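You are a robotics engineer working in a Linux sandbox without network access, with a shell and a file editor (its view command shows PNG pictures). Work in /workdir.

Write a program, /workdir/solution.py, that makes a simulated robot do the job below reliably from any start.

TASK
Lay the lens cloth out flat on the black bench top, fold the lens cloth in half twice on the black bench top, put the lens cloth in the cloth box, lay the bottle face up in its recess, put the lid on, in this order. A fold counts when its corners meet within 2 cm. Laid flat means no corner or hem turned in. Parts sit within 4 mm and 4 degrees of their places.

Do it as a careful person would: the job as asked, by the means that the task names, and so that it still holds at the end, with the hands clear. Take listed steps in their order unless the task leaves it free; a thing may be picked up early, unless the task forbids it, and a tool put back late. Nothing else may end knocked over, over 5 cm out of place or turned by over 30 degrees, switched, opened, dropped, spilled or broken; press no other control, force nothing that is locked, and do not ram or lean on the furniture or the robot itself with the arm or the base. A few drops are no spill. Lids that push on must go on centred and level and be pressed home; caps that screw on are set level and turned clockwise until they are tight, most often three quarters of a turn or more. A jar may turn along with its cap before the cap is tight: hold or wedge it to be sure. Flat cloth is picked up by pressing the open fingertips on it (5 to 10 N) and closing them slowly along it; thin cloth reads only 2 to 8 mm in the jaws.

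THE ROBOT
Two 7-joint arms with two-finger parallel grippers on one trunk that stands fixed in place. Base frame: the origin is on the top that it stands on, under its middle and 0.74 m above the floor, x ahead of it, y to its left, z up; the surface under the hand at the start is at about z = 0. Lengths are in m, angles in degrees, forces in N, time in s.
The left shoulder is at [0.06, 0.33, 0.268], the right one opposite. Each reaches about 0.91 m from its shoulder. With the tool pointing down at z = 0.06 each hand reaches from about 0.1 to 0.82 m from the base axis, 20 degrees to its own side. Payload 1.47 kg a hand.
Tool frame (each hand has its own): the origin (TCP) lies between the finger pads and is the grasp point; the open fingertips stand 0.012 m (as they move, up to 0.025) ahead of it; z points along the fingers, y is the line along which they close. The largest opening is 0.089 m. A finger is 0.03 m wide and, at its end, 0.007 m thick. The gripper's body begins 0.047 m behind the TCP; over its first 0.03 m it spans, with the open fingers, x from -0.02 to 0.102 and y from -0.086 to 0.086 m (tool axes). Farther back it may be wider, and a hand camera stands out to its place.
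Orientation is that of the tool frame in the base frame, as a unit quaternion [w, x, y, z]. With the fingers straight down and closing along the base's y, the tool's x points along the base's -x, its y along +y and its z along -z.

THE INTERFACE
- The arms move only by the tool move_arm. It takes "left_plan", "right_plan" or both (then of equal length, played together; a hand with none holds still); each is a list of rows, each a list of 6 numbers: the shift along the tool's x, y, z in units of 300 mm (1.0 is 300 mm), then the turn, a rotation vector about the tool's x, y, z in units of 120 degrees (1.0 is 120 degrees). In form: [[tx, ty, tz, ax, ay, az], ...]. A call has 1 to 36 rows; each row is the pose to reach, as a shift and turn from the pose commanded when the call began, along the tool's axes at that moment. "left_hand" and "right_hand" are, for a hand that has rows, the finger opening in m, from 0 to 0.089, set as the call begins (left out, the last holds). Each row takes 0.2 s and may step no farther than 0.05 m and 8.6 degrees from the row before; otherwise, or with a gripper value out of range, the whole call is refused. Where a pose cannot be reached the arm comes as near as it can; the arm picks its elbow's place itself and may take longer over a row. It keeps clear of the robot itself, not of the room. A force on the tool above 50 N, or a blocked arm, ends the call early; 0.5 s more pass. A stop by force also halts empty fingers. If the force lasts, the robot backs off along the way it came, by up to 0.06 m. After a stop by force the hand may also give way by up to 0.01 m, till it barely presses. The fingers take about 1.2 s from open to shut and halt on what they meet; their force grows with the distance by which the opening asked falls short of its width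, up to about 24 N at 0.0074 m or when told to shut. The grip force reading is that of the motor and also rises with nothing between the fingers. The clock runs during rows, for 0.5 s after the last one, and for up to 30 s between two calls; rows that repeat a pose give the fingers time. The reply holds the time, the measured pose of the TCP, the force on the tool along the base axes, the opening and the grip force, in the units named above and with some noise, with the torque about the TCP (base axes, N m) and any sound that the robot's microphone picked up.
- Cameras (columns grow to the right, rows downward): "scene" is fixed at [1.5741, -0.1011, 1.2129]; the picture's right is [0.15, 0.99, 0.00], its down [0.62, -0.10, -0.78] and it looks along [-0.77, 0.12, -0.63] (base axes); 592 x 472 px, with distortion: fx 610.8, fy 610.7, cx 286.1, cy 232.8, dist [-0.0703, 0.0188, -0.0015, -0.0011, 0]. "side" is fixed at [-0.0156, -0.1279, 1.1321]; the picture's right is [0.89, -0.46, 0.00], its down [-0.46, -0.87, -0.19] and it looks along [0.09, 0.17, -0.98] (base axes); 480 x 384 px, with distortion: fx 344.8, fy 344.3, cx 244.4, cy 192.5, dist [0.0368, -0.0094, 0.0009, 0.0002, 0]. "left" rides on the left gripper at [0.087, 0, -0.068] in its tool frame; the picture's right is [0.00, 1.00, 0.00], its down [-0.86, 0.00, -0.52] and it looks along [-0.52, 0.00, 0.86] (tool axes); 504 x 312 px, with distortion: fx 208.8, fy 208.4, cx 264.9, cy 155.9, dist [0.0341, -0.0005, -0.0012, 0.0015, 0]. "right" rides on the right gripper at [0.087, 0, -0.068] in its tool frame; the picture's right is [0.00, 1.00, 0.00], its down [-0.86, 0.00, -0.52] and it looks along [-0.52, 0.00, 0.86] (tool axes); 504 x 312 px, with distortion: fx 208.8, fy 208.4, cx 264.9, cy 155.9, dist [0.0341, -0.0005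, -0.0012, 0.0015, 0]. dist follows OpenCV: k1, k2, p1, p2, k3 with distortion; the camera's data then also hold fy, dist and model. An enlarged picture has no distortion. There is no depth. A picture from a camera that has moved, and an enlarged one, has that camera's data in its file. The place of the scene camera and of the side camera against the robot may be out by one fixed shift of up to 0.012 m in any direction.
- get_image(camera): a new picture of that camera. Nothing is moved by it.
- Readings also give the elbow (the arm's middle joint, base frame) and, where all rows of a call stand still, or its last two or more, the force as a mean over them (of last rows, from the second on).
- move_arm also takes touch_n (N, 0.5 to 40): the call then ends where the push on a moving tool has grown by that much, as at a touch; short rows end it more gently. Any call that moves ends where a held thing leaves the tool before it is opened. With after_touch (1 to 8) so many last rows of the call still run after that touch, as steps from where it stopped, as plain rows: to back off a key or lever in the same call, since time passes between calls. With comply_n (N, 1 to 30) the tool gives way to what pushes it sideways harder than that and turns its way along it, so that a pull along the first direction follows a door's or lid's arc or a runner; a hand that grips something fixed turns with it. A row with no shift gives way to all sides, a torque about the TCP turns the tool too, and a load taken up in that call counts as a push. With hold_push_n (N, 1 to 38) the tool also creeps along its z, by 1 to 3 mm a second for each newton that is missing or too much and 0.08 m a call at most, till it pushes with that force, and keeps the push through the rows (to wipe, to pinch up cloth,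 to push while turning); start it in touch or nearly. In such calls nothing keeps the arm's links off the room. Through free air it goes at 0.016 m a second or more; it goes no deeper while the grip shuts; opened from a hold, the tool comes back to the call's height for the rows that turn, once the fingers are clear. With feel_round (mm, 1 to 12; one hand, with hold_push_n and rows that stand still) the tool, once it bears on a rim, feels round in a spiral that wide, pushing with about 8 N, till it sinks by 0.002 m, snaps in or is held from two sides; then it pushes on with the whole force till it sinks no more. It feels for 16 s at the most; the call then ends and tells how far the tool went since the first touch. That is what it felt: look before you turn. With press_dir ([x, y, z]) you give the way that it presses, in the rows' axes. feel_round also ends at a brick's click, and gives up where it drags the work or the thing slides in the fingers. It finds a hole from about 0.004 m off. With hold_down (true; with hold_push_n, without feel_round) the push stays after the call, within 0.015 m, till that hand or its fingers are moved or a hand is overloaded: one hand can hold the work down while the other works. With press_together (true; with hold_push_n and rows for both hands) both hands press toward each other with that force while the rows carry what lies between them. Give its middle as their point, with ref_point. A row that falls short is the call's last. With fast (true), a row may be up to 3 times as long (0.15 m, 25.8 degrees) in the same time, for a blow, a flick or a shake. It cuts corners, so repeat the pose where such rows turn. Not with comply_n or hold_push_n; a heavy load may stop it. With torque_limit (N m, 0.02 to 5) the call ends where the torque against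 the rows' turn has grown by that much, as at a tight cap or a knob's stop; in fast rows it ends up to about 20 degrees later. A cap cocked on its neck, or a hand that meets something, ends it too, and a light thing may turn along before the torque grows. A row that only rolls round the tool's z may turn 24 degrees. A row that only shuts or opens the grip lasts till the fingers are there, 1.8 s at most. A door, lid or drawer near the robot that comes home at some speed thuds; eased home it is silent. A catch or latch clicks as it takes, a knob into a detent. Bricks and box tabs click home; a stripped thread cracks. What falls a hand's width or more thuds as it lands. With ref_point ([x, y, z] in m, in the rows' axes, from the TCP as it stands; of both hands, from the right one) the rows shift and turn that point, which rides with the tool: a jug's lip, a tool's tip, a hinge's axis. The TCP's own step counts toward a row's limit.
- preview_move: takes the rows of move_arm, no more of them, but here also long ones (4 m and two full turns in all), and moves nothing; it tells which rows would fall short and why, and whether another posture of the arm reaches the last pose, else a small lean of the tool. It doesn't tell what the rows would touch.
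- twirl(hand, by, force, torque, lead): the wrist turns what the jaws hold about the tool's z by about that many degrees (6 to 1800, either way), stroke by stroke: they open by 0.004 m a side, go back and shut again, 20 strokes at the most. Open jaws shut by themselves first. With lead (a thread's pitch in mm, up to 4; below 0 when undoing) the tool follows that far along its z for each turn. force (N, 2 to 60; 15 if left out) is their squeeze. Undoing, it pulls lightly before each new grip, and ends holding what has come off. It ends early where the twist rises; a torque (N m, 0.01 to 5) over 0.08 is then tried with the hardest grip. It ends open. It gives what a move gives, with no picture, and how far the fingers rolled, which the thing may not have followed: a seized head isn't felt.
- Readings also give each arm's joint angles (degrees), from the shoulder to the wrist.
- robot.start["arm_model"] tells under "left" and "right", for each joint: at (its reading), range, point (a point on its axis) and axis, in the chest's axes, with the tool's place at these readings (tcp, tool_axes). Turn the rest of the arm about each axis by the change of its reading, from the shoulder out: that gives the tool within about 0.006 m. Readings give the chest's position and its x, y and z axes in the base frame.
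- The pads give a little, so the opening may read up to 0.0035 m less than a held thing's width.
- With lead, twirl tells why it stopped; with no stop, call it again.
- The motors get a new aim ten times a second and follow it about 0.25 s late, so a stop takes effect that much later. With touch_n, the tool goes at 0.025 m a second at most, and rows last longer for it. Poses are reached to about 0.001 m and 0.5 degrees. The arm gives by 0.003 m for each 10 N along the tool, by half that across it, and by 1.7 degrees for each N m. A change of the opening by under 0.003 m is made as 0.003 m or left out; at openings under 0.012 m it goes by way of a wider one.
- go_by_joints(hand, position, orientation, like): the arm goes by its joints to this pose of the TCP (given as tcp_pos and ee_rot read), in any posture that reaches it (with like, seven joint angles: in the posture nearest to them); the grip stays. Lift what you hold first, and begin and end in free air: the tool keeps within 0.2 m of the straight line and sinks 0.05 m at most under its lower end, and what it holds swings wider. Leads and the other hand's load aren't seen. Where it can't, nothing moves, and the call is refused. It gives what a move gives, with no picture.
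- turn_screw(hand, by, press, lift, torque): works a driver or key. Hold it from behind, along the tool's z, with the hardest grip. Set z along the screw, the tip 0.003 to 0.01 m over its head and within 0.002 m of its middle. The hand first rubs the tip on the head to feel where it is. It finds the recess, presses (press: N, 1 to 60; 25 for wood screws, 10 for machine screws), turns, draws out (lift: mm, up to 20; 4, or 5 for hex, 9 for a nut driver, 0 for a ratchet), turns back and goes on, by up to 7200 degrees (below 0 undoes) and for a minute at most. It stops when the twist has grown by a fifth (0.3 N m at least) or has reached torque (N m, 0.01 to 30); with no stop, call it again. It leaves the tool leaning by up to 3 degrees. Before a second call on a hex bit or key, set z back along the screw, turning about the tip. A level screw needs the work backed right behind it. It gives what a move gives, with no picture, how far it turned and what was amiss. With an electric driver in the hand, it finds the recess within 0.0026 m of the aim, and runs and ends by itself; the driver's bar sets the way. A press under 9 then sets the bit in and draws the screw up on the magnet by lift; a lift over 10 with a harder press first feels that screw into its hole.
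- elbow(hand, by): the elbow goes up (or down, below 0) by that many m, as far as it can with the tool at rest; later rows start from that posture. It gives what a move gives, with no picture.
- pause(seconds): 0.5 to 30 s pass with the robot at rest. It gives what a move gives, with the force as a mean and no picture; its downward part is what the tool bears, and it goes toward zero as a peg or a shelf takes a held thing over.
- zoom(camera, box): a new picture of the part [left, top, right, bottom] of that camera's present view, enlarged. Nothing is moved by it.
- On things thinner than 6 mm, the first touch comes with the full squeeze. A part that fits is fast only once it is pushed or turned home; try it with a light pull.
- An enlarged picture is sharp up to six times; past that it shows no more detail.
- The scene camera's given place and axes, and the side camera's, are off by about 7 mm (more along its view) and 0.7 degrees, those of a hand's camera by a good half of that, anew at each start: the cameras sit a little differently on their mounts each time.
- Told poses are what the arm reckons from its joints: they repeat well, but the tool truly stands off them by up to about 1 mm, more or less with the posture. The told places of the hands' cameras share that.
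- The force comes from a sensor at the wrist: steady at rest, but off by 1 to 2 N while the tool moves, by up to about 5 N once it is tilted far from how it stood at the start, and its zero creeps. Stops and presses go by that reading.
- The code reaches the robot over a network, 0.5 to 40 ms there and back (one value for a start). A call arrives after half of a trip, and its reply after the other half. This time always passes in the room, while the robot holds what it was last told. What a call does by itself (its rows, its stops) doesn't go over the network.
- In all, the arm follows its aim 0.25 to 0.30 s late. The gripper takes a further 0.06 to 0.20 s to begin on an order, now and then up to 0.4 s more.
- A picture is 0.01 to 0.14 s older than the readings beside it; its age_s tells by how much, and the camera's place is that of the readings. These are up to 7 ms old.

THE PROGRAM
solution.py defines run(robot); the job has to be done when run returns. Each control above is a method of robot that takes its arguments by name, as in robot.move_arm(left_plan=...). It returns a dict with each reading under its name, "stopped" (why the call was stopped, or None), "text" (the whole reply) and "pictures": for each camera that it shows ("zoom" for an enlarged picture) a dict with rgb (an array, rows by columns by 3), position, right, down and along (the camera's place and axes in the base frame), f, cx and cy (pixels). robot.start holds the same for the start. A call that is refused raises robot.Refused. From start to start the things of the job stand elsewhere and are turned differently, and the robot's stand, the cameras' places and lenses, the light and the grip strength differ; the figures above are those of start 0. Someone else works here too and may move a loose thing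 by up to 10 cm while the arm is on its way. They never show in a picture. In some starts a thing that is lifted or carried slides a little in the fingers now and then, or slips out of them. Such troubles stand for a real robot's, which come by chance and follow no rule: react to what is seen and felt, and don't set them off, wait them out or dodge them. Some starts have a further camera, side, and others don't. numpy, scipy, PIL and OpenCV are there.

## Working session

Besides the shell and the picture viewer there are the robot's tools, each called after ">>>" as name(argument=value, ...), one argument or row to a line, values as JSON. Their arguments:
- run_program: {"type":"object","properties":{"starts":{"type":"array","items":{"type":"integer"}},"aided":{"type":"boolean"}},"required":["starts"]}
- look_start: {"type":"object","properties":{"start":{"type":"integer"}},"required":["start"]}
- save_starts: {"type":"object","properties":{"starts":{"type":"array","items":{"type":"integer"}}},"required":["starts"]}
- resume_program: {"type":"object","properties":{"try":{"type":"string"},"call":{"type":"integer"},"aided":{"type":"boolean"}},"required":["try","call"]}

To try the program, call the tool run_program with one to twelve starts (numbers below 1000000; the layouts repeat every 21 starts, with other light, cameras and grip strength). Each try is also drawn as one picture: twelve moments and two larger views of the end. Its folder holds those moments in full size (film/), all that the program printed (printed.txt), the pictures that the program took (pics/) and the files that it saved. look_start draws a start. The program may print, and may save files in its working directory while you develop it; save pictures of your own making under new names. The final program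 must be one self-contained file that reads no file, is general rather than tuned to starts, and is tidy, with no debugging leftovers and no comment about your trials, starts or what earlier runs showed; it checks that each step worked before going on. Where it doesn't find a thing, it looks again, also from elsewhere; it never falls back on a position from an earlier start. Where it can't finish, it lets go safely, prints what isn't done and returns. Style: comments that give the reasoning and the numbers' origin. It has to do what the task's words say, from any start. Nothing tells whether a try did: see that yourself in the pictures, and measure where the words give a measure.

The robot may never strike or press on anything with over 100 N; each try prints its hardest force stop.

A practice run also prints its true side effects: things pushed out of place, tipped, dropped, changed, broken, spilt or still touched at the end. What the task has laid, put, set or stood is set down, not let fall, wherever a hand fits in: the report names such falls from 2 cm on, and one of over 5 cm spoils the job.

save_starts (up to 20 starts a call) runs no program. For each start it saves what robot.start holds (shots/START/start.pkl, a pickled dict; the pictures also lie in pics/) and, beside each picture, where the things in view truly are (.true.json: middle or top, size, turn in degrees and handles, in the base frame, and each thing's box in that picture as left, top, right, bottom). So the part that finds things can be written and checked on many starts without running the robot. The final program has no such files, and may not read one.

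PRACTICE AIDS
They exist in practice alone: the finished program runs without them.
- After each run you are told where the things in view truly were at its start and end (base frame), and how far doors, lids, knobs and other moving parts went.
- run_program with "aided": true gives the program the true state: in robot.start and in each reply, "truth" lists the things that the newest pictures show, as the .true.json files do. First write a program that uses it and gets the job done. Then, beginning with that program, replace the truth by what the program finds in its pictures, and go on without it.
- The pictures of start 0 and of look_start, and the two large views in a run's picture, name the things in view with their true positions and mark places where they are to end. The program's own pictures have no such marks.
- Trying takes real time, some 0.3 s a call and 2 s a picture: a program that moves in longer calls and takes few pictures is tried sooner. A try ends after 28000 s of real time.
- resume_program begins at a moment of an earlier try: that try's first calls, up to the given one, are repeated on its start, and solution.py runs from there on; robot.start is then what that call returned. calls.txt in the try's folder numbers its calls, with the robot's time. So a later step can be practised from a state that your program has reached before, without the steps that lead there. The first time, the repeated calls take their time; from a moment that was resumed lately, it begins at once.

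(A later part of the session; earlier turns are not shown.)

```bash
cd /workdir; sed -n 270,335p src/60_job.py; cat mk.sh dev/full.py; ls; ls runs 2>/dev/null | tail -30
```

```text
        Returns where the first hand's corner lies."""
        arms = self.arms
        keeper = "right" if self.place[1] > -0.04 else "left"  # it will end the farther from its column
        hand = self.first_hold(outline, other(keeper))
        for trails in range(6):
            outline, tail, axis = self.trail(hand)
            length = np.linalg.norm(axis)
            # only from a corner does the cloth trail much longer than a hem
            if hand == keeper and length > (0.35 if trails < 2 else 0.27):
                break
            self.let_go(hand)
            arms.park(hand)
            hand = other(hand)
            # A short trail is still bundled up. With both fingers well on it, the pinch gets its top layer only.
            self.take(hand, outline.tip(tail), BITES if length > 0.2 else BITES[::-1])
        else:
            raise Trouble("the cloth stays bundled up")
        beside = (tail + np.r_[-80:-55, 55:80]) % len(outline.points)
        sideways = np.abs((outline.points[beside] - outline.points[tail]) @ left_of(unit(axis)))
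        self.take(other(hand), outline.tip(beside[np.argmax(sideways)]), bites=BITES[1:])
        apex = 35 * SIDE[hand]
        middle = self.place - [0.055, 0.03 * (hand == "left")]

        def pair(half, ahead=0.19, z=0.32):
            return {h: pose(middle + ahead * towards(0.6 * apex) + half * towards(apex + 90 * SIDE[h]), z, apex) for h in HANDS}

        self.lift_slack({h: [raised(arms.at(h), 0.14), pair(0.13)[h]] for h in HANDS})
        half = self.stretch(pair, 0.13, 0.21)
        print("diagonal", round(2 * half, 3))
        # Corners that touch down on the bench turn under, so they are let down before it and drawn up over its edge.
        course = ((0.28, 0.32), (0.28, 0.18), (0.19, 0.10), (0.01, 0.06), (-0.015, 0.04))
        arms.move({h: [pair(half, ahead, z)[h] for ahead, z in course] for h in HANDS}, step=0.035)
        self.let_go(*HANDS)
        return arms.at(hand)[:2]

    def hems(self, tips, flaws, nearly_flat):
        """The hems to lift the cloth by, the best first, each as ({hand: corner}, (way, quarter turns)). The cloth keeps the
        same face up, or the pinched corners would be left turned over: so it is laid towards the robot
        (way -1) or away from it (way 1) as it lies beyond the hem or before it. The corners that end at
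        the front pass over the bench's edge, which cures most flaws."""
        choices = []
        for (i, left), (k, right) in permutations(enumerate(tips), 2):
            ahead = wrap(bearing(left.xy - right.xy) - 90)
            corners = {"left": left, "right": right}
            if not (0.22 < dist(left.xy, right.xy) < 0.335 and abs(ahead) < 115
                    and all(self.pinchable(h, tip.xy + 0.02 * towards(tip.inward)) for h, tip in corners.items())):
                continue
            cramped = sum(max(0, 0.2 - self.arms.arm[h].radius(tip.xy)) for h, tip in corners.items())
            short = max(0, (0.305 if nearly_flat else 0.26) - dist(left.xy, right.xy))  # it may end in a fold, not in a corner
            held = flaws[i] + flaws[k]
            free = sum(flaws) - held
            for way, left_over in {1: 0.2 * held + 0.3 * flaws[k] + 0.7 * free, -1: 25 + held + 0.1 * free}.items():
                askew = [abs(wrap(tip.inward - ahead + SIDE[h] * (90 + 45 * way))) for h, tip in corners.items()]
                if max(askew) < 34:
                    kind = way, round(ahead / 90)
                    cost = (left_over if nearly_flat else held) + 0.3 * sum(askew) + 0.03 * abs(ahead) + 200 * cramped + (1000 if nearly_flat else 500) * short
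                    choices.append((cost + 25 * (kind == self.last_spread), corners, kind))  # what has just failed comes late
        return [choice[1:] for choice in sorted(choices, key=lambda choice: choice[0])]

    def spread(self, corners, way):
        """Lifts the cloth by two corners so that it hangs open, and lays it down."""
        arms = self.arms
        # A hem that is pinched along itself hangs doubled, and only falls open beyond the bench's edge.
        yaws, turns = {}, {h: -45 * SIDE[h] * (way == 1 and abs(tip.angle - 90) < 20) for h, tip in corners.items()}
        x, y = self.place
        self.park()
#!/bin/bash
cat src/*.py > solution.py
[ -n "$1" ] && cat dev/devlog.py $1 >> solution.py
if [ -n "$2" ]; then python3 - >> solution.py <<P
import pickle,numpy as np
e,c,t=pickle.load(open('runs/$2/err.pkl','rb'))
f=lambda d:{k:np.array(v).tolist() for k,v in d.items()}
print('STATE=',(f(e),f(c),[np.array(x).tolist() for x in t]))
P
fi
python3 -c "import ast;ast.parse(open('solution.py').read())"
CAP=1500
def instrument(J):
    r=J.arms.robot
    watch(J,['unfurl','spread','tend','knead','tease','draw','take_stock','first_fold','second_fold','stow','pack_bottle','close_box'])
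    f0=J.check_fold
    def chk(*a):
        if 'lens cloth' in r.truth:
            c=TC(r); D=np.linalg.norm(c[:,None]-c[None],axis=2)
            m=np.sort(D,axis=1)[:,1].max() if a[1]>0.2 else D.max()
            print('TRUE miss %.3f'%m); log(c)
        return f0(*a)
    J.check_fold=chk
def main(r):
    J=Folder(r); J.survey(); instrument(J)
    J.make_room(); save(J)
    J.pack_cloth(); J.pack_bottle(); J.close_box(); J.recover()
    print('DONE',r.n,r.t)
bak
dev
log.txt
mk.sh
pics
runs
shots
solution.py
src
src_v1
start0
tmp
066_start99
067_start102
067_start103
067_start104
067_start105
067_start106
067_start107
067_start108
067_start109
067_start110
067_start111
067_start112
067_start113
068_start111
069_start111
070_start111
071_start1
072_start2
073_start114
073_start115
073_start116
073_start117
073_start118
073_start119
073_start120
073_start121
073_start122
073_start123
073_start124
073_start125
```

```bash
cd /workdir; cat dev/t53.py; python3 dev/t53.py 073; cat dev/t65.py; cat dev/t66.py; cat dev/off.py; cat dev/devlog.py
```

```text
# history of spreads: state after each spread(+draw)
import re,glob,sys,ast,numpy as np
for d in sorted(sum([glob.glob('runs/%s_start*'%r) for r in sys.argv[1:]],[])):
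    L=open(d+'/log.txt').read().split('\n')
    last=None;out=[];share=None;pend=None;mend=''
    def desc():
        c=last; mid=c.mean(0)
        s='%.2f'%share[0]
        if share[0]>0.85:
            names=[('F' if p[0]>mid[0] else 'N')+('L' if p[1]>mid[1] else 'R') for p in c]
            # per corner: deficiency of both its sides
            sides=[np.linalg.norm(c[i,:2]-c[(i+1)%4,:2]) for i in range(4)]
            s+=' dA%.0f dB%.0f '%(np.linalg.norm(c[1,:2]-c[3,:2]),np.linalg.norm(c[0,:2]-c[2,:2]))
            s+=' '.join('%s%s%d/%d'%(names[i],'a' if i%2 else 'b',round((630-sides[i]-sides[i-1])/1.41),c[i,2]) for i in range(4) if 630-sides[i]-sides[i-1]>16 or c[i,2]>9)
        return s
    for l in L:
        m=re.match(r'   cloth (\[\[.*\]\])',l)
        if m: last=np.array(ast.literal_eval(m.group(1)))*1000
        m=re.match(r'PRINT share ([\d.]+)',l)
        if m: share=(float(m.group(1)),); cur=desc()
        if l.startswith('BEGIN knead'): mend+='k'
        if l.startswith('BEGIN tease'): mend+='t'
        if l.startswith(('BEGIN unfurl','PRINT way','BEGIN first_fold')):
            if share: out.append('(%s %s)'%(mend,cur))
            mend=''
            out.append('U' if 'unfurl' in l else 'FOLD' if 'fold' in l else 'S'+l[10:].replace(' ',','))
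        if l.startswith('PRINT laying'): out.append('!'+l[29:50])
    out.append('(%s %s)'%(mend,cur))
    print(d[5:],' '.join(out[1:]))
073_start114 U ( 0.57) S1,-1 ( 1.00 dA439 dB446 ) FOLD ( 1.00 dA439 dB446 )
073_start115 U ( 0.49) S1,1 (k 1.01 dA413 dB441 NLb18/1 FRb19/1 NRa30/1) S1,0 ( 1.00 dA410 dB441 NLb17/1 FRb22/1 NRa28/1) S1,1 !the left hand has no  ( 1.01 dA411 dB443 NLb17/1 FRb19/1 NRa27/1) S1,0 ( 1.01 dA410 dB441 NLb16/1 FLa12/6 FRb23/1 NRa27/1) S1,1 (kk 1.01 dA408 dB444 FLb20/2 NRb18/1 NLa31/1) S1,0 (kktt 1.02 dA420 dB444 FLb13/5 NRb13/1 NLa21/1) S1,1 ( 1.01 dA432 dB442 FRb12/2 FLa13/1) FOLD ( 1.01 dA432 dB442 FRb12/2 FLa13/1)
073_start116 U ( 0.31) S1,-1 ( 0.67) S1,0 ( 0.96 dA322 dB438 FRb45/1 NRa18/21 NLb70/1 FLa96/1) S-1,0 (kk 1.00 dA418 dB442 FRb12/1 NRa24/14 NLb18/1) S1,-1 !the arms would meet ( 0.43) U ( 0.52) U ( 0.53) S1,-1 ( 0.95 dA426 dB407 FLa49/11 FRb53/1) U ( 0.50) S1,0 ( 0.78) S-1,-1 ( 0.76) S1,0 (t 0.98 dA428 dB439 NRb21/10 NLa20/3) S1,-1 ( 0.98 dA428 dB439 NRb21/10 NLa20/3)
073_start117 U ( 0.56) S1,0 ( 0.88 dA339 dB440 NRb61/1 FLb37/7 NLa91/3) S1,-1 (kk 1.00 dA397 dB447 FRb25/1 NLb20/4 NRa44/9) S1,0 (k 1.00 dA389 dB444 FRb32/2 NLb22/4 NRa50/11) S1,1 ( 1.00 dA392 dB441 NRb24/1 FLb31/11 NLa50/10) S1,0 ( 0.99 dA392 dB440 NRb28/1 FLb28/6 NLa54/10) S1,1 ( 1.02 dA438 dB445 ) FOLD ( 1.02 dA438 dB445 )
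073_start118 U ( 0.61) S-1,1 (kt 1.01 dA436 dB438 NLb15/1) FOLD ( 1.01 dA436 dB438 NLb15/1)
073_start119 U ( 0.55) S1,-1 (k 1.00 dA432 dB436 FRb15/1 NRa15/3) FOLD ( 0.53) U ( 0.47) S1,-1 (kk 1.00 dA430 dB441 FRb13/1) FOLD ( 0.52) U ( 0.53) S1,-1 ( 0.92 dA351 dB439 FRb58/7 NRa69/12 NLb36/1 FLa26/9) S1,1 (k 1.00 dA429 dB443 ) FOLD ( 0.18) U ( 0.18)
073_start120 U !stopped in row 9 (lef ( 0.37) U ( 0.42) U ( 0.38) S1,1 ( 0.98 dA433 dB436 FLb14/3 NRb8/11 FRa16/3) S1,0 ( 0.96 dA421 dB436 NLa20/1 NRb23/10 FRa14/3) S1,1 ( 1.01 dA435 dB441 ) FOLD ( 1.01 dA435 dB441 )
073_start121 U ( 0.31) S1,-1 ( 0.97 dA361 dB431 FRb68/13 NRa71/1 NLb25/1 FLa22/1) S1,1 (tt 1.00 dA433 dB431 NRb19/15 FRa19/2) S1,0 (kt 1.01 dA437 dB441 NRb8/11) FOLD ( 1.01 dA437 dB441 NRb8/11)
073_start122 U ( 0.63) S1,-1 ( 1.01 dA440 dB442 ) FOLD ( 1.01 dA440 dB442 )
073_start123 U ( 0.45) S1,1 ( 1.01 dA437 dB444 ) FOLD ( 1.01 dA437 dB444 )
073_start124 U ( 0.44) S1,0 ( 0.99 dA437 dB443 ) FOLD ( 0.99 dA437 dB443 )
073_start125 
import re,glob,numpy as np,ast,sys
for d in sorted(glob.glob('runs/073_start*')):
    L=open(d+'/log.txt').read().split('\n'); out=[]
    for i,l in enumerate(L):
        if l.startswith('BEGIN first_fold'): out.append('\n   '+d[5:])
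        if l.startswith('PRINT TRUE miss'): out.append('M%d'%(float(l.split()[-1])*1000))
        if l.startswith('PRINT clamp'): out.append('%s%.1f'%(l.split()[2][0],float(l.split()[3])*1000))
        if l.startswith('PRINT fold '):
            m=re.match(r'PRINT fold \[.*?\] (\S+) \[(.*?)\] \[(.*?)\]',l); out.append('(s%d g%s e%s)'%(float(m.group(1))*1000,','.join(x.rstrip('.') for x in m.group(2).split()),','.join(x.rstrip('.') for x in m.group(3).split())))
        if l.startswith(('PRINT folding','PRINT taking up')): out.append('!'+l.split(':')[1][:25])
    print(*out,end='')
import re,glob,numpy as np,ast,pickle,os,sys
exec(open('dev/off.py').read())
ims=[]
def pic(run,x,F,A,B,res=0.0008):
    v,t=load(run,x); c=np.array(t['lens cloth']['own_corners'])
    if F is None: F=[*Outline(v).middle,0]
    al=np.arange(A[0],A[1],res)[:int((A[1]-A[0])/res)]; ac=np.arange(B[0],B[1],res)
    g=np.moveaxis(v.sample(np.array(F,float),al,ac,0.002),0,2); y=is_yellow(*np.moveaxis(g,2,0)); md=np.median(g[y],axis=0); g[y]=md*0.85+(g[y]-md)*2.5
    im=np.ascontiguousarray(np.clip(g,0,255).astype(np.uint8)[::-1,::-1,::-1])
    for i,p in enumerate(c):
        u=(int((F[1]+B[1]-p[1])/res),int((F[0]+A[1]-p[0])/res)); cv2.circle(im,u,2,(0,0,255),-1); cv2.putText(im,'%d:%d'%(i,p[2]*1000),(u[0]+4-30*(u[0]>400),u[1]+(14 if i%2 else 0)),0,0.45,(255,0,0))
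    return im
for a in sys.argv[1:]:
    run,k=a.split(':'); k=int(k)
    d='runs/'+run; L=open(d+'/log.txt').read()
    m=list(re.finditer(r'BEGIN first_fold (\d+)',L))[k]; n=int(m.group(1))
    ns=sorted(int(re.search(r'/s(\d+)_',f).group(1)) for f in glob.glob(d+'/s*_right.pkl'))
    a=[x for x in ns if x<=n][-5]; b=[x for x in ns if x>n][0]
    im=np.hstack([pic(run,a,None,(-0.18,0.18),(-0.18,0.18)),pic(run,b,None,(-0.18,0.18),(-0.11,0.11))]); cv2.putText(im,run,(120,180),0,0.5,(0,0,0)); ims.append(im)
ims+=[ims[0]*0]*(-len(ims)%2)
cv2.imwrite('/tmp/a.png',np.vstack([np.hstack(ims[i:i+2]) for i in range(0,len(ims),2)]))
import pickle,numpy as np,glob,json,sys
for f in sorted(glob.glob('/workdir/src/*.py')): exec(open(f).read())
np.set_printoptions(precision=4,suppress=True,linewidth=200)
def load(run,k,cal=True):
    f=glob.glob(f'/workdir/runs/{run}/s{k:03d}_*.pkl')[0]; p,t=pickle.load(open(f,'rb')); h=f.split('_')[-1][:-4]
    e=glob.glob(f'/workdir/runs/{run}/err.pkl')
    if e and cal:
        err,cast=pickle.load(open(e[0],'rb'))[:2]; return View(p,cast[h]).remounted(err[h]),t
    return View(p),t
def ortho(v,F,a,b,z,res=0.00025,grid=0.01):
    al=np.arange(a[0],a[1],res); ac=np.arange(b[0],b[1],res)
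    im=np.ascontiguousarray(np.clip(np.moveaxis(v.sample(np.array(F,float),al,ac,z),0,2),0,255).astype(np.uint8))
    for x in np.arange(np.ceil(a[0]/grid),a[1]/grid-.01):
        r=int(round((x*grid-a[0])/res)); im[r,::6]=(255,0,0); cv2.putText(im,'%d'%(x*grid*1000),(2,r),0,0.35,(255,255,0))
    for y in np.arange(np.ceil(b[0]/grid),b[1]/grid-.01):
        c=int(round((y*grid-b[0])/res)); im[::6,c]=(255,0,0); cv2.putText(im,'%d'%(y*grid*1000),(c,12),0,0.35,(255,255,0))
    return im
# ---- development only
import time, pickle, builtins
np.set_printoptions(precision=3, suppress=True, linewidth=200)
_log=open('log.txt','w',buffering=1)
def log(*a): builtins.print(*a,file=_log)
CAP=1e9
class Spy:
    def __init__(s,robot):
        s._r=robot; s.start=dict(robot.start); s.Refused=robot.Refused; s.t0=time.time(); s.n=0; s.truth={}; s.k=0; s.t=0
        if 'arm_model' not in s.start:
            s.start['arm_model']=ARM_MODEL
        s._truth(s.start)
    def _truth(s,r):
        for t in r.get('truth') or []:
            if 'centre' in t: s.truth[t['name']]=t
    def __getattr__(s,name):
        def call(**kw):
            if s.t>CAP: raise SystemError('cap')
            r=getattr(s._r,name)(**kw); s.n+=1; s._truth(r); s.t=r.get('time',s.t)
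            hs=[h for h in HANDS if h+'_plan' in kw or kw.get('hand')==h]
            log('[#%d %.0fs real %.0f] %s'%(s.n,s.t,time.time()-s.t0,name),{k:(len(v) if k.endswith('plan') else v) for k,v in kw.items() if k not in('position','orientation','like','hand')})
            if name!='preview_move':
              for h in hs:
                w,x,y,z=r[h+'_ee_rot']
                log('    ',h,pose_of(r[h+'_tcp_pos'],Rot.from_quat([x,y,z,w])),'F',r[h+'_force'],'w',r[h+'_gripper_width'],r[h+'_grip_force'],'j',[int(x) for x in r[h+'_joint angles']])
            extra=[l for l in r['text'].split('\n') if not l.startswith(('time:','left_','right_','chest','left joints allow','right joints allow','stops so far','hardest press'))]
            if extra and hs: log('   !!',extra)
            if name=='zoom': s.keep(kw['camera'],r['pictures']['zoom'])
            return r
        return call
    def cloth(s):
        t=s.truth.get('lens cloth')
        if t: log('   cloth',t['own_corners'],t['lies_open'],'top',t['top_z'])
        return t
    def keep(s,name,pic,marks=(),z=0.):
        t=s.cloth(); im=pic['rgb'].copy()
        if t:
            for i,u in enumerate(project(pic,t['own_corners'])):
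                if np.abs(u).max()<3000:
                    cv2.putText(im,str(i),(int(u[0])+3,int(u[1])),0,0.6,(255,0,0),2); cv2.circle(im,(int(u[0]),int(u[1])),2,(255,0,0),-1)
        for m in marks:
            u=project(pic,[m[0],m[1],z]); cv2.circle(im,(int(u[0]),int(u[1])),5,(0,0,255),2)
        s.k=s.n
        cv2.imwrite('s%03d_%s.png'%(s.k,name),im[:,:,::-1])
        pickle.dump((pic,dict(s.truth)),open('s%03d_%s.pkl'%(s.k,name),'wb'))
ARM_MODEL= {'left': {'at': [69.17, -42.2, -40.83, 129.87, -26.18, 85.11, -141.07], 'range': [[-175.0, 175.0], [-116.0, 118.0], [-175.0, 175.0], [-3.0, 181.0], [-175.0, 175.0], [-95.0, 178.0], [-175.0, 175.0]], 'point': [[0.06, 0.33, 0.0], [0.06, 0.33, 0.0], [-0.01, 0.514, 0.2171], [0.0326, 0.4987, 0.2438], [0.3241, 0.3071, 0.284], [0.3241, 0.3071, 0.284], [0.3833, 0.2593, 0.1871]], 'axis': [[0.0, 0.0, -1.0], [0.9347, 0.3555, 0.0], [0.2388, -0.6278, -0.7408], [0.535, 0.7217, -0.4392], [-0.7751, 0.6262, 0.0848], [0.6285, 0.7778, 0.0004], [-0.0006, -0.0001, 1.0]], 'slides': [False, False, False, False, False, False, False], 'tcp': [0.3833, 0.2593, 0.0373], 'tool_axes': [[-1.0, 0.0002, -0.0006], [0.0002, 1.0, 0.0001], [0.0006, 0.0001, -1.0]]}, 'right': {'at': [50.14, -17.7, -12.27, 114.66, -3.75, 82.61, -141.08], 'range': [[-175.0, 175.0], [-116.0, 118.0], [-175.0, 175.0], [-3.0, 181.0], [-175.0, 175.0], [-95.0, 178.0], [-175.0, 175.0]], 'point': [[0.06, -0.33, 0.0], [0.06, -0.33, 0.0], [0.0029, -0.3984, 0.2792], [0.0428, -0.368, 0.2948], [0.318, -0.1524, 0.3278], [0.318, -0.1524, 0.3278], [0.3772, -0.1046, 0.2308]], 'axis': [[0.0, 0.0, 1.0], [-0.7676, 0.641, 0.0], [-0.1948, -0.2333, 0.9527], [-0.6202, 0.7817, 0.0646], [0.7718, 0.6229, -0.1276], [-0.6281, 0.7781, -0.0003], [0.001, 0.0004, -1.0]], 'slides': [False, False, False, False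, False, False, False], 'tcp': [0.3774, -0.1045, 0.081], 'tool_axes': [[-1.0, 0.0002, -0.001], [0.0002, 1.0, 0.0004], [0.001, 0.0004, -1.0]]}}

def project(pic,X):
    d=(np.asarray(X,float)-pic['position'])@np.array([pic['right'],pic['down'],pic['along']]).T
    z=np.maximum(d[...,2],1e-6)
    return np.stack([pic['cx']+pic['f']*d[...,0]/z,pic['cy']+pic['f']*d[...,1]/z],-1)
def run(robot):
    try: main(Spy(robot))
    except Exception as e:
        import traceback; log(traceback.format_exc()); builtins.print('EXC',repr(e)[:100])
def print(*a):
    log('PRINT',*a)
    if not str(a[0]).startswith(('corner','share','trail','diagonal','clamp','end','high','fold ','stowed','seated')) and a[0]!='fold': builtins.print(*a,end=' | ')
def save(J): pickle.dump((J.eyes.error,J.eyes.cast,(J.things[BOX],J.things[LID],J.things[BOTTLE],J.place)),open('err.pkl','wb'))
def resume(r):
    J=Folder(r); e,c,t=STATE
    J.eyes.error={k:np.array(v) for k,v in e.items()}; J.eyes.cast={k:np.array(v) for k,v in c.items()}
    J.things[BOX],J.things[LID],J.things[BOTTLE],J.place=[np.array(x) for x in t]; save(J)
    return J
def watch(J,names):
    r=J.arms.robot
    for n in names:
        def w(n=n,f=getattr(J,n)):
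            def g(*a,**k):
                if not J.arms.rehearsing: log('BEGIN',n,r.n); builtins.print('%s#%d'%(n,r.n),end=' ')
                return f(*a,**k)
            return g
        setattr(J,n,w())
    f0=J.see_cloth
    def see(*a,**k):
        o=f0(*a,**k); t=r.truth.get('lens cloth')
        if t: log('STATE',r.n,t['lies_open'])
        return o
    J.see_cloth=see
def TC(r): return np.array(r.truth['lens cloth']['own_corners'])
def side(r,p,rad=0.14,tag=None):
    pic=r.start['pictures']['scene'] if 'scene' in r.start['pictures'] else r.get_image(camera='scene')['pictures']['scene']
    u=project(pic,p); d=pic['f']*rad/dist(pic['position'],p)
    r.zoom(camera='scene',box=[int(u[0]-d),int(u[1]-d),int(u[0]+d),int(u[1]+d)])
def stack(r,tag):
    c=TC(r); print(tag,'#%d'%r.n,(c*1000).round().astype(int).tolist(),'top',r.truth['lens cloth']['top_z'])
```

```bash
cd /workdir; python3 dev/t53.py 063 064 065 066 067 | sed -e 's/dA[0-9]* dB[0-9]* //g' | cut -c1-700
```

```text
063_start66 U ( 0.43) S1,1 ( 0.91 FLb46/1 NLa42/1) S-1,-1 ( 0.93 NLb51/1 NRa78/1 FRb44/4 FLa18/1) S1,1 ( 0.99 FLb21/2 NLa13/1 FRa14/1) FOLD ( 0.27) U ( 0.56) S-1,0 ( 0.58) U ( 0.64) S1,1 (tk 0.99 NLb22/3 NRa28/1 FRb23/13 FLa17/1) S1,0 (kt 1.00 NLb14/10 NRa17/1 FRb19/5 FLa15/1) S1,1 (t 1.01 FLb15/1 NLa12/1 FRa13/1) S1,0 (t 1.01 FLb14/1 NLa13/1 NRb13/6 FRa14/1)
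063_start67 U ( 0.46) S1,-1 ( 0.49) U ( 0.36) S1,-1 (kkttt 0.97 NLb13/5 NRa18/1 FRb16/7) FOLD ( 0.26) U ( 0.62) U ( 0.41) S1,-1 (tttkkk 1.00 FRb15/7 NRa18/1 NLb12/1) S1,0 (tttt 1.01 FRb12/4) FOLD ( 1.01 FRb12/4)
063_start68 U ( 0.52) S1,0 (ttt 1.02 FRa16/14 FLb12/8) S1,-1 (ttt 1.02 FRb15/1 FLa22/13 NLb13/9) S1,0 (k 1.01 FLa10/11) FOLD ( 1.01 FLa10/11)
063_start69 U ( 0.47) S1,-1 ( 1.00 ) FOLD ( 1.00 )
063_start70 U ( 0.61) S1,1 ( 1.00 FLb15/1 FRa15/1) FOLD ( 1.00 FLb15/1 FRa15/1)
063_start71 U ( 0.37) S1,-1 (ttt 1.01 FRb17/1 NRa19/1) S1,0 (ttt 1.02 NLb13/1 FRb19/1 NRa22/1) S1,-1 (t 1.02 ) FOLD ( 1.02 )
063_start72 U ( 0.64) S1,-1 (k 1.01 FLa12/1) FOLD ( 0.24) U !the right hand has no ( 0.19) U !the right hand has no ( 0.18) U !the right hand has no ( 0.25) U ( 0.45) U ( 0.52) U ( 0.58) S1,-1 (kkkkk 1.00 NRb17/1 NLa27/21 FLb23/9 FRa13/13) S1,1 !the left hand fell sh !the cloth is not to b !the cloth is not to b !the cloth is not to b !the cloth is not to b !the cloth is not to b !the cloth is not to b !the cloth is not to b !the cloth is not to b !the cloth is not to b !the cloth is not to b !the cloth is not to b !the cloth is not to b !the cloth is not to b !the cloth is not to b !the cloth is not to b !the cloth is not to b !the cloth is not to b !the cloth is not to b !the cloth is not 
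063_start73 U ( 0.41) U ( 0.33) U ( 0.66) S1,0 ( 1.01 FRb16/2 FLa14/1) FOLD ( 0.24) U ( 0.62) S-1,-1 (k 1.01 NLb17/11 NRa19/1) S1,0 (k 1.01 FRb13/1 NRa13/11) S1,1 (kttt 1.01 ) FOLD ( 1.01 )
063_start74 U ( 0.59) S1,-1 (ttt 1.00 NLb17/3 NRa13/1 FRb19/1 FLa23/11) S1,0 (tttttt 1.01 NLb26/1 NRa26/1 FRb26/1 FLa26/11) S1,-1 (ttt 1.01 NRb17/6 FLb16/1 NLa22/11) S1,1 (kttkkk 1.01 NLb29/8 NRa29/1 FRb33/1 FLa33/19) S1,0 (tttttt 1.01 NLb25/6 NRa28/1 FRb28/1 FLa25/11) S1,1 (tttttt 1.01 FLb28/4 NLa26/1 NRb26/1 FRa28/12) S1,0 ( 1.01 FLb33/2 NLa28/1 NRb20/1 FRa25/15)
063_start75 U ( 0.43) S1,-1 ( 0.67) S-1,1 ( 0.66) U ( 0.41) S1,-1 (t 0.98 NRa18/6 FRb24/12 FLa13/1) FOLD ( 0.52) S-1,1 ( 0.53) U ( 0.55) S1,-1 ( 0.83) S1,0 ( 0.85) S-1,1 ( 0.85) S1,-1 ( 0.85) S1,0 ( 0.87 NRb57/1 FRa57/1 FLb65/13 NLa64/1) S1,-1 ( 1.00 NLb8/11) FOLD ( 1.00 NLb8/11)
063_start76 U ( 0.49) S-1,1 (kt 1.02 NLb10/10 FLa8/10) FOLD ( 1.02 NLb10/10 FLa8/10)
063_start77 U ( 0.44) S-1,-1 ( 0.50) S1,0 ( 0.02) U !no tip of the cloth i ( 0.03) U !no tip of the cloth i ( 0.03) U !no tip of the cloth i !the cloth is not to b ( 0.03) U !no tip of the cloth i ( 0.02) U !no tip of the cloth i ( 0.02) U !no tip of the cloth i ( 0.03) U !no tip of the cloth i ( 0.03) U !no tip of the cloth i ( 0.03) U !no tip of the cloth i ( 0.03) U !no tip of the cloth i ( 0.03) U !no tip of the cloth i ( 0.03) U !no tip of the cloth i ( 0.03) U !no tip of the cloth i ( 0.03) U !no tip of the cloth i ( 0.02) U !no tip of the cloth i ( 0.03) U !no tip of the cloth i ( 0.03) U !no tip of the cloth i ( 0.03) U !no tip of the cloth i ( 0.03) U !no tip of the cloth i ( 0.03) 
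064_start70 
065_start78 U ( 0.39) S1,1 (k 0.99 FLb28/6 NLa47/1 NRb29/3) S1,0 ( 1.01 FLb28/6 NLa45/2 NRb24/2) S1,1 !the left arm cannot r ( 0.97 FLb36/3 NLa66/3 NRb38/2) S1,0 ( 1.00 FLb29/6 NLa49/3 NRb28/3) S1,1 !stopped in row 18 (ri ( 0.55) U ( 0.44) S1,0 ( 0.96 FLb43/4 NLa56/1 NRb57/4 FRa44/-9) U ( 0.39) S-1,0 ( 0.73) S1,0 ( 0.98 NLb35/1 NRa58/1 FRb47/8 FLa24/1) S-1,-1 (k 1.00 NRb27/1 FRa12/1 FLb27/6 NLa42/1) S1,1 !stopped in row 17 (ri ( 0.32) U ( 0.32)
065_start79 U ( 0.55) S1,-1 ( 0.74) S-1,0 ( 0.91 FRb55/1 FLa55/1 NLb51/1 NRa52/8) S1,0 ( 1.01 FRb14/1 FLa11/1) FOLD ( 1.01 FRb14/1 FLa11/1)
065_start80 U ( 0.65) S1,-1 (kt 0.96 NLb26/1 FRb16/4 FLa33/1) S1,0 ( 1.00 FRb18/4 FLa13/1) FOLD ( 1.00 FRb18/4 FLa13/1)
065_start81 U ( 0.44) S1,1 (k 1.00 FLb23/1 NLa28/16 NRb17/8 FRa12/1) S1,0 !stopped in row 11 (le ( 0.44) U ( 0.71) S1,1 !the cloth has slipped ( 0.59) U ( 0.57) S-1,0 ( 0.62) S-1,0 ( 0.60) U ( 0.72) S1,1 (tt 1.00 FRb19/1 FLa24/11 NLb22/7 NRa16/1) FOLD ( 1.00 FRb19/1 FLa24/11 NLb22/7 NRa16/1)
065_start82 U ( 0.42) U ( 0.42) U ( 0.51) S1,-1 (kk 0.99 NLb26/3 FRb31/13 FLa51/1) S1,0 ( 0.98 NLb40/4 FRb53/7 FLa87/1) S-1,0 (t 1.00 NRa16/7 FRb16/6) FOLD ( 1.00 NRa16/7 FRb16/6)
065_start83 U ( 0.38) S1,0 ( 0.49) S1,0 ( 0.48) U ( 0.46) S1,1 ( 0.54) U ( 0.54) S1,0 (k 0.99 FLb34/1 NLa51/4 NRb34/12 FRa17/1) S1,1 !stopped in row 13 (ri ( 0.37) U ( 0.56) U ( 0.41) U ( 0.59) U ( 0.45) S1,0 (tk 0.95 NLb30/7 NRa43/1 FRb29/4 FLa16/2) S-1,-1 ( 0.95 NLb30/7 NRa43/1 FRb29/4 FLa16/2)
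065_start84 U ( 0.47) U ( 0.60) S1,0 (k 1.00 ) FOLD ( 1.00 )
065_start85 U ( 0.41) S1,-1 ( 0.56) S1,0 !the left hand fell sh ( 0.81) U ( 0.35) S1,-1 ( 0.53) U ( 0.61) S1,0 (tkk 0.99 NRb11/11 FRa18/10 FLb14/3) FOLD ( 0.50) S1,1 ( 0.54) U !the right hand fell s ( 0.22) U ( 0.72) S1,0 (ktt 0.99 NLb32/1 FLa35/1 FRb21/2 NRa18/4)
065_start86 U ( 0.44) S1,-1 (ktt 1.01 NLb12/4 FLa10/10 FRb20/1 NRa21/1) S1,0 !stopped in row 10 (ri ( 0.45) U ( 0.59) S1,0 !stopped in row 12 (ri ( 0.80) S-1,1 ( 0.95 FLb34/1 FRa36/20 NRb98/1 NLa96/1) S1,0 (kkktkk 0.99 FLb28/1 FRa26/12 NRb38/1 NLa40/1) S1,-1 !stopped in row 18 (ri ( 0.55) U !the right hand fell s ( 0.43) U ( 0.50) S-1,0 ( 0.53) U ( 0.69) S1,-1 ( 0.69)
065_start87 U ( 0.47) S1,1 ( 0.58) S1,0 ( 0.58) U !stopped in row 15 (ri ( 0.56) U ( 0.60) S-1,0 ( 0.70) S1,0 !stopped in row 10 (ri ( 0.43) U ( 0.49) S-1,-1 (k 1.01 FLa13/1 NLb24/24 NRa21/1) S1,1 !stopped in row 18 (ri ( 0.47) U ( 0.38) S1,1 (kkk 0.99 NRb20/20 NLa22/1 FLb18/1 FRa16/12) S1,0 ( 0.99 NRb20/20 NLa22/1 FLb18/1 FRa16/12)
065_start88 U ( 0.55) S1,-1 !stopped in row 21 (le ( 0.63) U ( 0.63) U ( 0.53) S1,-1 (kt 1.01 FRb12/1) FOLD ( 1.01 FRb12/1)
065_start89 U ( 0.45) S1,0 ( 0.91 NRb104/1 NLa74/12 FLb42/1 FRa71/15) S1,-1 (ktkk 1.01 FRb20/6 NRa29/1 NLb18/1) S-1,-1 (kt 1.00 NRb13/4 NLa13/9) S1,0 ( 0.99 FLb43/9 FRa66/2 NRb33/1) S-1,0 (t 1.01 FLb16/9 NLa12/12) FOLD ( 0.26) U ( 0.39) U ( 0.45) U ( 0.39) U ( 0.39)
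066_start100 U ( 0.29) U ( 0.48) U ( 0.38) S1,-1 ( 1.00 FLa7/10) FOLD ( 1.00 FLa7/10)
066_start101 U ( 0.46) S1,-1 (tk 1.00 FRb13/1) FOLD ( 1.00 FRb13/1)
066_start90 U ( 0.33) U ( 0.43) S1,-1 ( 1.00 FRb16/1) S1,0 ( 1.01 ) FOLD ( 1.01 )
066_start91 U ( 0.67) S1,1 ( 1.00 ) FOLD ( 1.00 )
066_start92 U ( 0.42) S1,-1 ( 0.99 FRb12/9) FOLD ( 0.99 FRb12/9)
066_start93 U ( 0.48) S1,-1 ( 0.52) U ( 0.27) U ( 0.47) S1,-1 (t 1.01 NLb12/6 FRb14/1 NRa20/12) FOLD ( 0.51) S-1,-1 !stopped in row 12 (le ( 0.26) U ( 0.41) S-1,1 ( 1.01 FRb12/8) FOLD ( 0.51) S1,-1 !the arms would meet ( 0.51)
066_start94 U ( 0.49) U ( 0.30) U ( 0.38) U ( 0.36) U ( 0.41) U ( 0.34) U ( 0.43) S1,1 ( 0.88 NRb93/4 FRa78/1 FLb61/15 NLa76/12) U ( 0.88 NRb93/4 FRa78/1 FLb61/15 NLa76/12)
066_start95 U ( 0.64) S1,0 !stopped in row 6 (lef ( 0.42) U ( 0.40) U ( 0.44) U ( 0.45) S1,-1 ( 0.79) S-1,-1 (tkkk 1.00 FRb16/7 NRa23/5 NLb17/2) S1,-1 !the arms would meet (kktt 1.01 ) FOLD ( 1.01 )
066_start96 U ( 0.40) S1,0 ( 0.30) U ( 0.65) S1,0 (t 1.00 ) FOLD ( 1.00 )
066_start97 U ( 0.35) U ( 0.43) S1,0 ( 0.81) S1,-1 ( 0.99 NLb33/1 NRa67/1 FRb40/5) S-1,-1 !stopped in row 3 (lef ( 0.37) U ( 0.54) S1,-1 !stopped in row 2 (lef ( 0.46) U ( 0.56) S-1,0 ( 0.56) U ( 0.36) U ( 0.36)
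066_start98 U ( 0.45) S1,0 ( 0.92 FLb10/12 NLa23/1 NRb55/22 FRa42/1) S1,1 ( 0.99 NLb12/8 NRa14/8) FOLD ( 0.51) S1,-1 ( 0.45) U ( 0.65) S1,-1 ( 0.98 NLb27/2 NRa62/1 FRb53/15 FLa18/7) S-1,-1 !stopped in row 12 (le ( 0.33) U ( 0.45) U ( 0.41) S1,-1 ( 0.41)
066_start99 U ( 0.49) S-1,-1 (kk 0.99 NRb20/1 NLa24/2) S1,1 ( 1.02 ) FOLD ( 1.02 )
067_start102 U ( 0.51) S1,0 (t 0.99 FRb17/1) FOLD ( 0.99 FRb17/1)
067_start103 U ( 0.47) S1,-1 !there is too little c ( 0.25) U ( 0.45) U ( 0.69) S1,-1 (tkkt 1.01 ) FOLD ( 1.01 )
067_start104 U ( 0.40) S-1,0 ( 0.42) U ( 0.41) S1,0 ( 0.98 NLb42/14 NRa74/1 FRb43/1) S1,1 !the right hand has no ( 0.98 NLb42/9 NRa78/1 FRb45/1) S1,0 ( 0.99 NLb34/8 NRa69/1 FRb45/1) S-1,-1 ( 0.89 NRb50/1 FRa48/1 FLb48/1 NLa50/4) S1,0 ( 0.91 NRb52/1 FRa51/1 FLb53/1 NLa54/3) U ( 0.72) S1,1 (kk 1.00 NLb13/1 FLa27/10 FRb19/9) S1,0 (tt 1.01 NLb12/1 FLa19/10 FRb15/5)
067_start105 U ( 0.37) U ( 0.40) S1,-1 (t 0.94 FRb28/1 FLa12/1 NRa14/5) S1,0 ( 1.00 ) FOLD ( 0.25) U !the left hand has no  ( 0.22) U !no tip of the cloth i ( 0.22) U !no tip of the cloth i ( 0.22) U !no tip of the cloth i ( 0.22) U !no tip of the cloth i ( 0.22) U !no tip of the cloth i ( 0.22) U !no tip of the cloth i ( 0.22) U !no tip of the cloth i ( 0.22) U !no tip of the cloth i ( 0.22) U !no tip of the cloth i ( 0.22) U !no tip of the cloth i ( 0.22) U !no tip of the cloth i ( 0.22) U !no tip of the cloth i ( 0.22) U !no tip of the cloth i ( 0.22) U !no tip of the cloth i ( 0.22) U !no tip of the cloth i ( 0.22) U !no tip of the cloth i ( 0.22) U !no tip of the cloth i ( 0.22) U !no t
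067_start106 U ( 0.39) U ( 0.45) S1,-1 ( 0.58) S1,1 (t 0.98 FLb17/1) S1,0 ( 1.01 ) FOLD ( 1.01 )
067_start107 U ( 0.54) S1,-1 (t 1.00 NRa5/12) FOLD ( 1.00 NRa5/12)
067_start108 U ( 0.48) S-1,0 ( 0.43) U ( 0.77) S-1,-1 ( 1.00 NLa13/1) FOLD ( 1.00 NLa13/1)
067_start109 U ( 0.44) S1,-1 ( 0.81) S-1,0 ( 0.90 FRb69/4 FLa50/1 NRa22/5) S1,-1 (t 1.01 ) FOLD ( 1.01 )
067_start110 U ( 0.52) S1,0 (kk 1.00 FLb12/5 FRa14/14) S1,-1 (kk 1.01 FLa11/10) S1,0 (ktk 1.01 FLa9/10) S1,1 (kkt 1.02 FRa8/11) S1,0 (kkt 1.02 FRa9/11) S1,-1 (k 1.02 FLa9/10)
067_start111 U ( 0.57) S1,-1 (k 0.99 FLb33/1 FRa12/1 NRb26/1 NLa46/1) S1,1 (t 1.01 ) FOLD ( 0.51) U ( 0.41) S1,0 ( 0.81) S-1,-1 ( 0.84) S1,0 (kttkk 1.01 FRb22/1 FLa27/16) S1,1 (ttkttk 1.01 NRb12/5 FRa14/15 FLb18/3 NLa17/2)
067_start112 U ( 0.35) S1,1 ( 1.01 NRb6/13) S-1,-1 ( 0.99 NLb43/1 NRa48/1 FRb30/11 FLa25/1) S1,0 ( 0.95 NLb23/1 NRa44/1 FRb46/7 FLa25/1) S1,1 !the left hand has no  ( 0.95 NLb25/1 NRa42/2 FRb42/6 FLa25/1) S-1,-1 !the right hand has no ( 0.94 NLb23/1 NRa43/3 FRb44/5 FLa25/1) S1,0 ( 0.94 NLb25/1 NRa47/1 FRb50/5 FLa29/1) S1,1 !the left hand has no  ( 0.94 NLb30/1 NRa43/2 FRb46/5 FLa33/1) U !stopped in row 8 (rig ( 0.65) U ( 0.47) S1,1 ( 0.90 FLb45/7 FRa47/12 NRb54/1 NLa53/10) S1,0 ( 0.90 FLb57/4 FRa50/4 NRb53/1 NLa59/7) S1,1 ( 1.01 ) FOLD ( 1.01 )
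067_start113 U ( 0.46) S1,-1 (k 1.00 ) FOLD ( 1.00 )
```

```bash
cd /workdir; sed -i "s#runs/073_start\*#runs/0[67][34567]_start*#" dev/t65.py; python3 dev/t65.py | cut -c1-330
```

```text
   063_start66 M25 (s6 g1,0,4,9 e7,2,2,-1) l7.6 r3.2 M26 (s12 g2,2,6,11 e5,3,7,7) l10.4 l10.8 l11.2 ! not all layers are in th M23 (s14 g1,6,12,1 e3,7,9,5) ! the fold is not neat
   063_start67 M20 (s7 g3,3,0,10 e3,2,6,-3) l1.9 r2.9 M26 (s10 g4,3,3,14 e2,1,13,2) ! the fold is not neat 
   063_start67 M7 (s4 g8,4,1,1 e5,2,7,2) l3.2 r2.4
   063_start68 M12 (s4 g0,0,7,1 e9,1,6,3) l3.7 r2.1 M22 (s3 g3,2,2,4 e6,3,4,4) l5.3 M23 (s2 g4,2,0,1 e-0,-5,2,1)
   063_start69 M9 (s5 g7,2,1,1 e8,3,9,3) l2.8 r2.8 M13 (s3 g2,2,5,5 e8,4,7,4) l4.4 M13 (s4 g2,5,5,1 e6,6,0,-13)
   063_start70 M9 (s3 g0,1,3,5 e8,1,5,2) l3.3 r2.4 M25 (s5 g2,2,3,7 e4,3,5,5) l4.4 M13 (s5 g4,3,7,1 e-6,5,7,-3)
   063_start71 M16 (s4 g3,6,1,2 e8,2,5,1) l3.6 r2.4 M21 (s2 g3,2,3,5 e4,4,7,3) l5.3 M22 (s1 g1,2,1,1 e1,-0,-1,1)
   063_start72 M8 (s5 g8,2,1,1 e3,2,8,4) l2.7 r2.7 M8 (s3 g3,2,4,6 e4,5,8,6) l4.5 M9 (s10 g2,4,4,7 e1,2,8,-21) ! the fold is not neat
   063_start73 M9 (s6 g0,1,10,4 e9,4,8,2) l3.2 r2.4 M11 (s4 g2,2,3,7 e6,3,6,1) l6.4 M23 (s18 g1,2,6,24 e6,1,2,-5) ! the fold is not neat 
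   063_start73 M11 (s5 g0,0,6,9 e4,4,5,2) l3.2 r2.7 M20 (s2 g4,1,4,3 e7,-8,9,2) l4.0 M15 (s3 g4,1,1,2 e5,2,-2,4)
   063_start75 M34 (s12 g2,1,15,1 e4,7,7,-2) ! the fold is not neat 
   063_start75 M16 (s8 g0,2,13,3 e6,2,9,1) l2.3 r2.3 M21 (s5 g2,2,1,7 e6,1,8,3) l5.2 M21 (s5 g2,5,7,2 e5,-1,2,-5)
   063_start76 M15 (s4 g6,7,0,0 e9,4,7,4) l3.3 r3.0 M19 (s3 g4,2,6,2 e6,4,9,8) l4.4 M21 (s2 g1,1,2,1 e4,0,2,1)
   065_start79 M5 (s6 g1,9,5,2 e8,-0,4,5) l3.2 r2.9 M14 (s4 g3,2,5,4 e5,6,6,5) l5.5 M13 (s3 g3,4,2,1 e2,1,1,1)
   065_start80 M8 (s6 g9,3,1,1 e5,4,8,1) l2.7 r2.7 M9 (s6 g4,2,7,9 e5,5,10,7) l4.5 M9 (s3 g2,4,5,2 e2,1,4,2)
   065_start81 M24 (s5 g0,1,6,3 e5,2,8,3) l3.5 r2.7 M31 (s2 g3,2,4,3 e3,4,7,4) l5.5 M35 (s5 g1,2,3,2 e-2,1,0,0)
   065_start82 M27 (s4 g0,0,7,3 e7,3,7,2) l4.0 r2.0 M19 (s6 g3,2,2,8 e6,2,8,2) l4.8 M16 (s3 g1,1,4,1 e1,2,-1,-5)
   065_start84 M11 (s4 g0,0,3,6 e5,2,7,-0) l2.9 r2.9 M11 (s3 g2,2,5,1 e5,7,6,2) l5.7 M10 (s3 g1,3,5,1 e4,4,-0,2)
   065_start85 M25 (s8 g0,14,4,8 e7,-5,5,3) ! the fold is not neat
   065_start88 M7 (s5 g7,4,1,0 e7,4,4,3) l2.8 r2.4 M13 (s7 g3,3,9,3 e7,7,10,3) l5.2 M16 (s2 g2,2,1,2 e3,1,1,1)
   065_start89 M26 (s3 g0,0,2,5 e9,2,3,2) l2.4 r2.4 M24 (s4 g2,2,7,4 e5,6,8,4) l3.6 M24 (s11 g2,5,13,1 e1,4,16,3) ! the fold is not neat
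   066_start100 M8 (s4 g0,1,6,4 e4,1,8,2) l2.6 r2.6 M16 (s5 g2,2,2,7 e5,2,10,3) l5.1 M15 (s2 g0,3,3,1 e2,0,-1,1)
   066_start101 M10 (s5 g9,2,0,1 e12,3,1,2) l2.5 r2.8 M14 (s3 g2,2,2,6 e7,4,3,4) l4.5 M18 (s8 g2,4,7,1 e6,6,-3,-9)
   066_start90 M9 (s4 g7,3,1,0 e6,3,9,3) l2.7 r2.7 M11 (s4 g3,2,5,7 e6,4,11,6) l4.4 M8 (s1 g2,2,1,3 e3,-1,0,1)
   066_start91 M10 (s5 g4,8,0,1 e7,2,4,2) l2.7 r2.7 M11 (s3 g2,2,6,5 e4,6,10,6) l4.2 M12 (s4 g0,1,5,6 e-0,1,5,7)
   066_start92 M9 (s3 g5,2,1,4 e6,2,6,2) l2.9 r2.5 M12 (s3 g3,2,2,6 e5,2,11,3) l4.4 M12 (s4 g1,3,6,2 e0,2,2,-1)
   066_start93 M28 (s6 g6,3,2,2 e6,5,5,-6) l1.6 l1.6 l1.6 ! not all layers are in th M26 (s11 g15,3,2,4 e13,4,5,-2) ! the fold is not neat 
   066_start93 M28 (s13 g3,4,16,16 e-0,-4,23,2) ! the fold is not neat
   066_start95 M10 (s3 g1,0,6,3 e9,3,4,2)
   066_start96 M7 (s4 g1,1,6,5 e7,-0,6,1) l2.9 r2.9 M8 (s5 g2,2,8,4 e6,7,9,4) l4.5 M13 (s2 g2,3,1,1 e4,-2,4,5)
   066_start98 M17 (s17 g7,2,1,4 e7,2,6,-0) ! the fold is not neat
   066_start99 M8 (s8 g9,5,0,1 e10,3,4,2) l2.4 r2.9 M11 (s1 g3,2,2,2 e7,2,5,3) l4.0 M22 (s10 g1,1,2,12 e8,1,-2,3)
   067_start102 M13 (s7 g10,4,1,1 e12,3,4,1) l2.8 r2.8 M14 (s3 g2,2,2,5 e7,0,7,7) l4.3 M20 (s8 g1,1,1,10 e7,-1,4,5)
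   067_start103 M7 (s3 g1,0,0,5 e7,3,4,2) l2.7 r3.4 M16 (s4 g3,3,6,2 e4,4,10,4) l5.3 M14 (s2 g4,1,2,2 e1,0,3,0)
   067_start105 M10 (s5 g0,1,8,0 e8,3,6,1) l3.2 r2.3 M24 (s3 g2,2,2,5 e6,3,6,3) l4.8 M23 (s9 g1,3,6,3 e-14,6,14,-9) ! the fold is not neat
   067_start106 M5 (s3 g4,4,0,0 e6,1,6,2) l2.7 r2.7 M10 (s4 g2,2,7,2 e5,6,8,3) l4.3 M9 (s1 g1,1,1,1 e2,2,-1,3)
   067_start107 M35 (s3 g1,0,6,2 e7,2,7,1) l2.9 r2.9 M34 (s6 g3,2,7,8 e7,5,11,3) l4.4 M35 (s1 g2,2,0,2 e3,2,0,3)
   067_start108 M9 (s5 g4,8,0,1 e3,2,7,3) l2.9 r2.9 M9 (s2 g3,2,4,3 e6,6,6,2) l4.3 M11 (s10 g0,12,13,1 e-19,1,11,2)
   067_start109 M12 (s3 g2,5,0,1 e5,-0,8,2) l2.9 r2.9 M11 (s2 g2,1,3,1 e6,4,7,4) l4.0 M15 (s1 g1,2,2,3 e2,2,-0,2)
   067_start111 M30 (s16 g23,3,1,4 e3,2,3,-1) ! the fold is not neat
   067_start112 M14 (s6 g5,9,2,3 e6,6,-2,-14)
   067_start113 M10 (s5 g1,0,8,1 e6,2,9,4) l2.9 r2.9 M14 (s5 g2,2,5,7 e6,4,10,5) l4.3 M13 (s3 g3,5,1,0 e2,2,3,1)
   073_start114 M9 (s4 g8,3,2,0 e8,2,6,5) l2.8 r2.8 M14 (s5 g3,2,7,7 e6,5,11,4) l4.4 M14 (s2 g2,1,4,1 e2,-0,2,1)
   073_start115 M17 (s6 g0,0,8,4 e9,2,6,4) l2.8 r2.8 M13 (s4 g4,2,6,3 e6,4,6,6) l3.8 M20 (s2 g2,2,2,3 e5,1,2,-1)
   073_start117 M30 (s6 g7,3,1,1 e7,4,8,3) l3.2 r2.8 M34 (s3 g3,2,4,4 e7,4,5,7) l4.3 M36 (s1 g3,2,1,2 e-1,-2,5,1)
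   073_start118 M8 (s5 g0,8,5,6 e6,1,6,4) l3.2 r2.9 M22 (s5 g2,2,7,4 e6,6,12,2) l4.4 M21 (s1 g2,3,1,2 e1,3,3,0)
   073_start119 M40 (s17 g7,24,1,8 e21,10,6,-4) ! the fold is not neat 
   073_start119 M16 (s9 g14,9,10,3 e6,2,14,-1) ! the fold is not neat 
   073_start119 M12 (s12 g2,1,4,9 e3,3,10,-10) l2.9 r2.9 M17 (s5 g1,2,7,2 e3,7,8,3) l2.4 l2.4 l2.9 ! not all layers are in th M19 (s5 g1,2,8,2 e2,7,8,2) l4.8 M26 (s14 g2,38,3,34 e0,41,44,-40) ! the fold is not neat
   073_start120 M12 (s4 g1,0,7,3 e8,2,9,1) l2.8 r2.8 M13 (s3 g2,2,6,5 e4,6,7,3) l4.4 M12 (s5 g3,6,4,1 e-0,1,4,-1)
   073_start121 M8 (s3 g3,1,5,6 e4,3,6,-3) l2.8 r2.8 M9 (s4 g3,1,6,3 e4,5,9,3) l4.0 M9 (s1 g2,3,3,1 e5,2,4,2)
   073_start122 M7 (s2 g5,3,1,0 e6,3,7,4) l2.5 r2.5 M10 (s2 g2,2,2,5 e6,3,8,2) l4.0 M10 (s4 g4,6,4,1 e3,2,2,3)
   073_start123 M13 (s5 g0,1,5,6 e8,2,9,1) l2.8 r2.5 M10 (s3 g2,2,5,3 e5,7,7,3) l4.5 M12 (s6 g1,1,7,4 e1,-2,6,5)
   073_start124 M6 (s3 g1,0,3,5 e8,1,4,1) l2.7 r2.7 M11 (s4 g3,2,7,3 e4,5,12,3) l4.0 M10 (s1 g2,2,2,2 e3,0,2,1)
```

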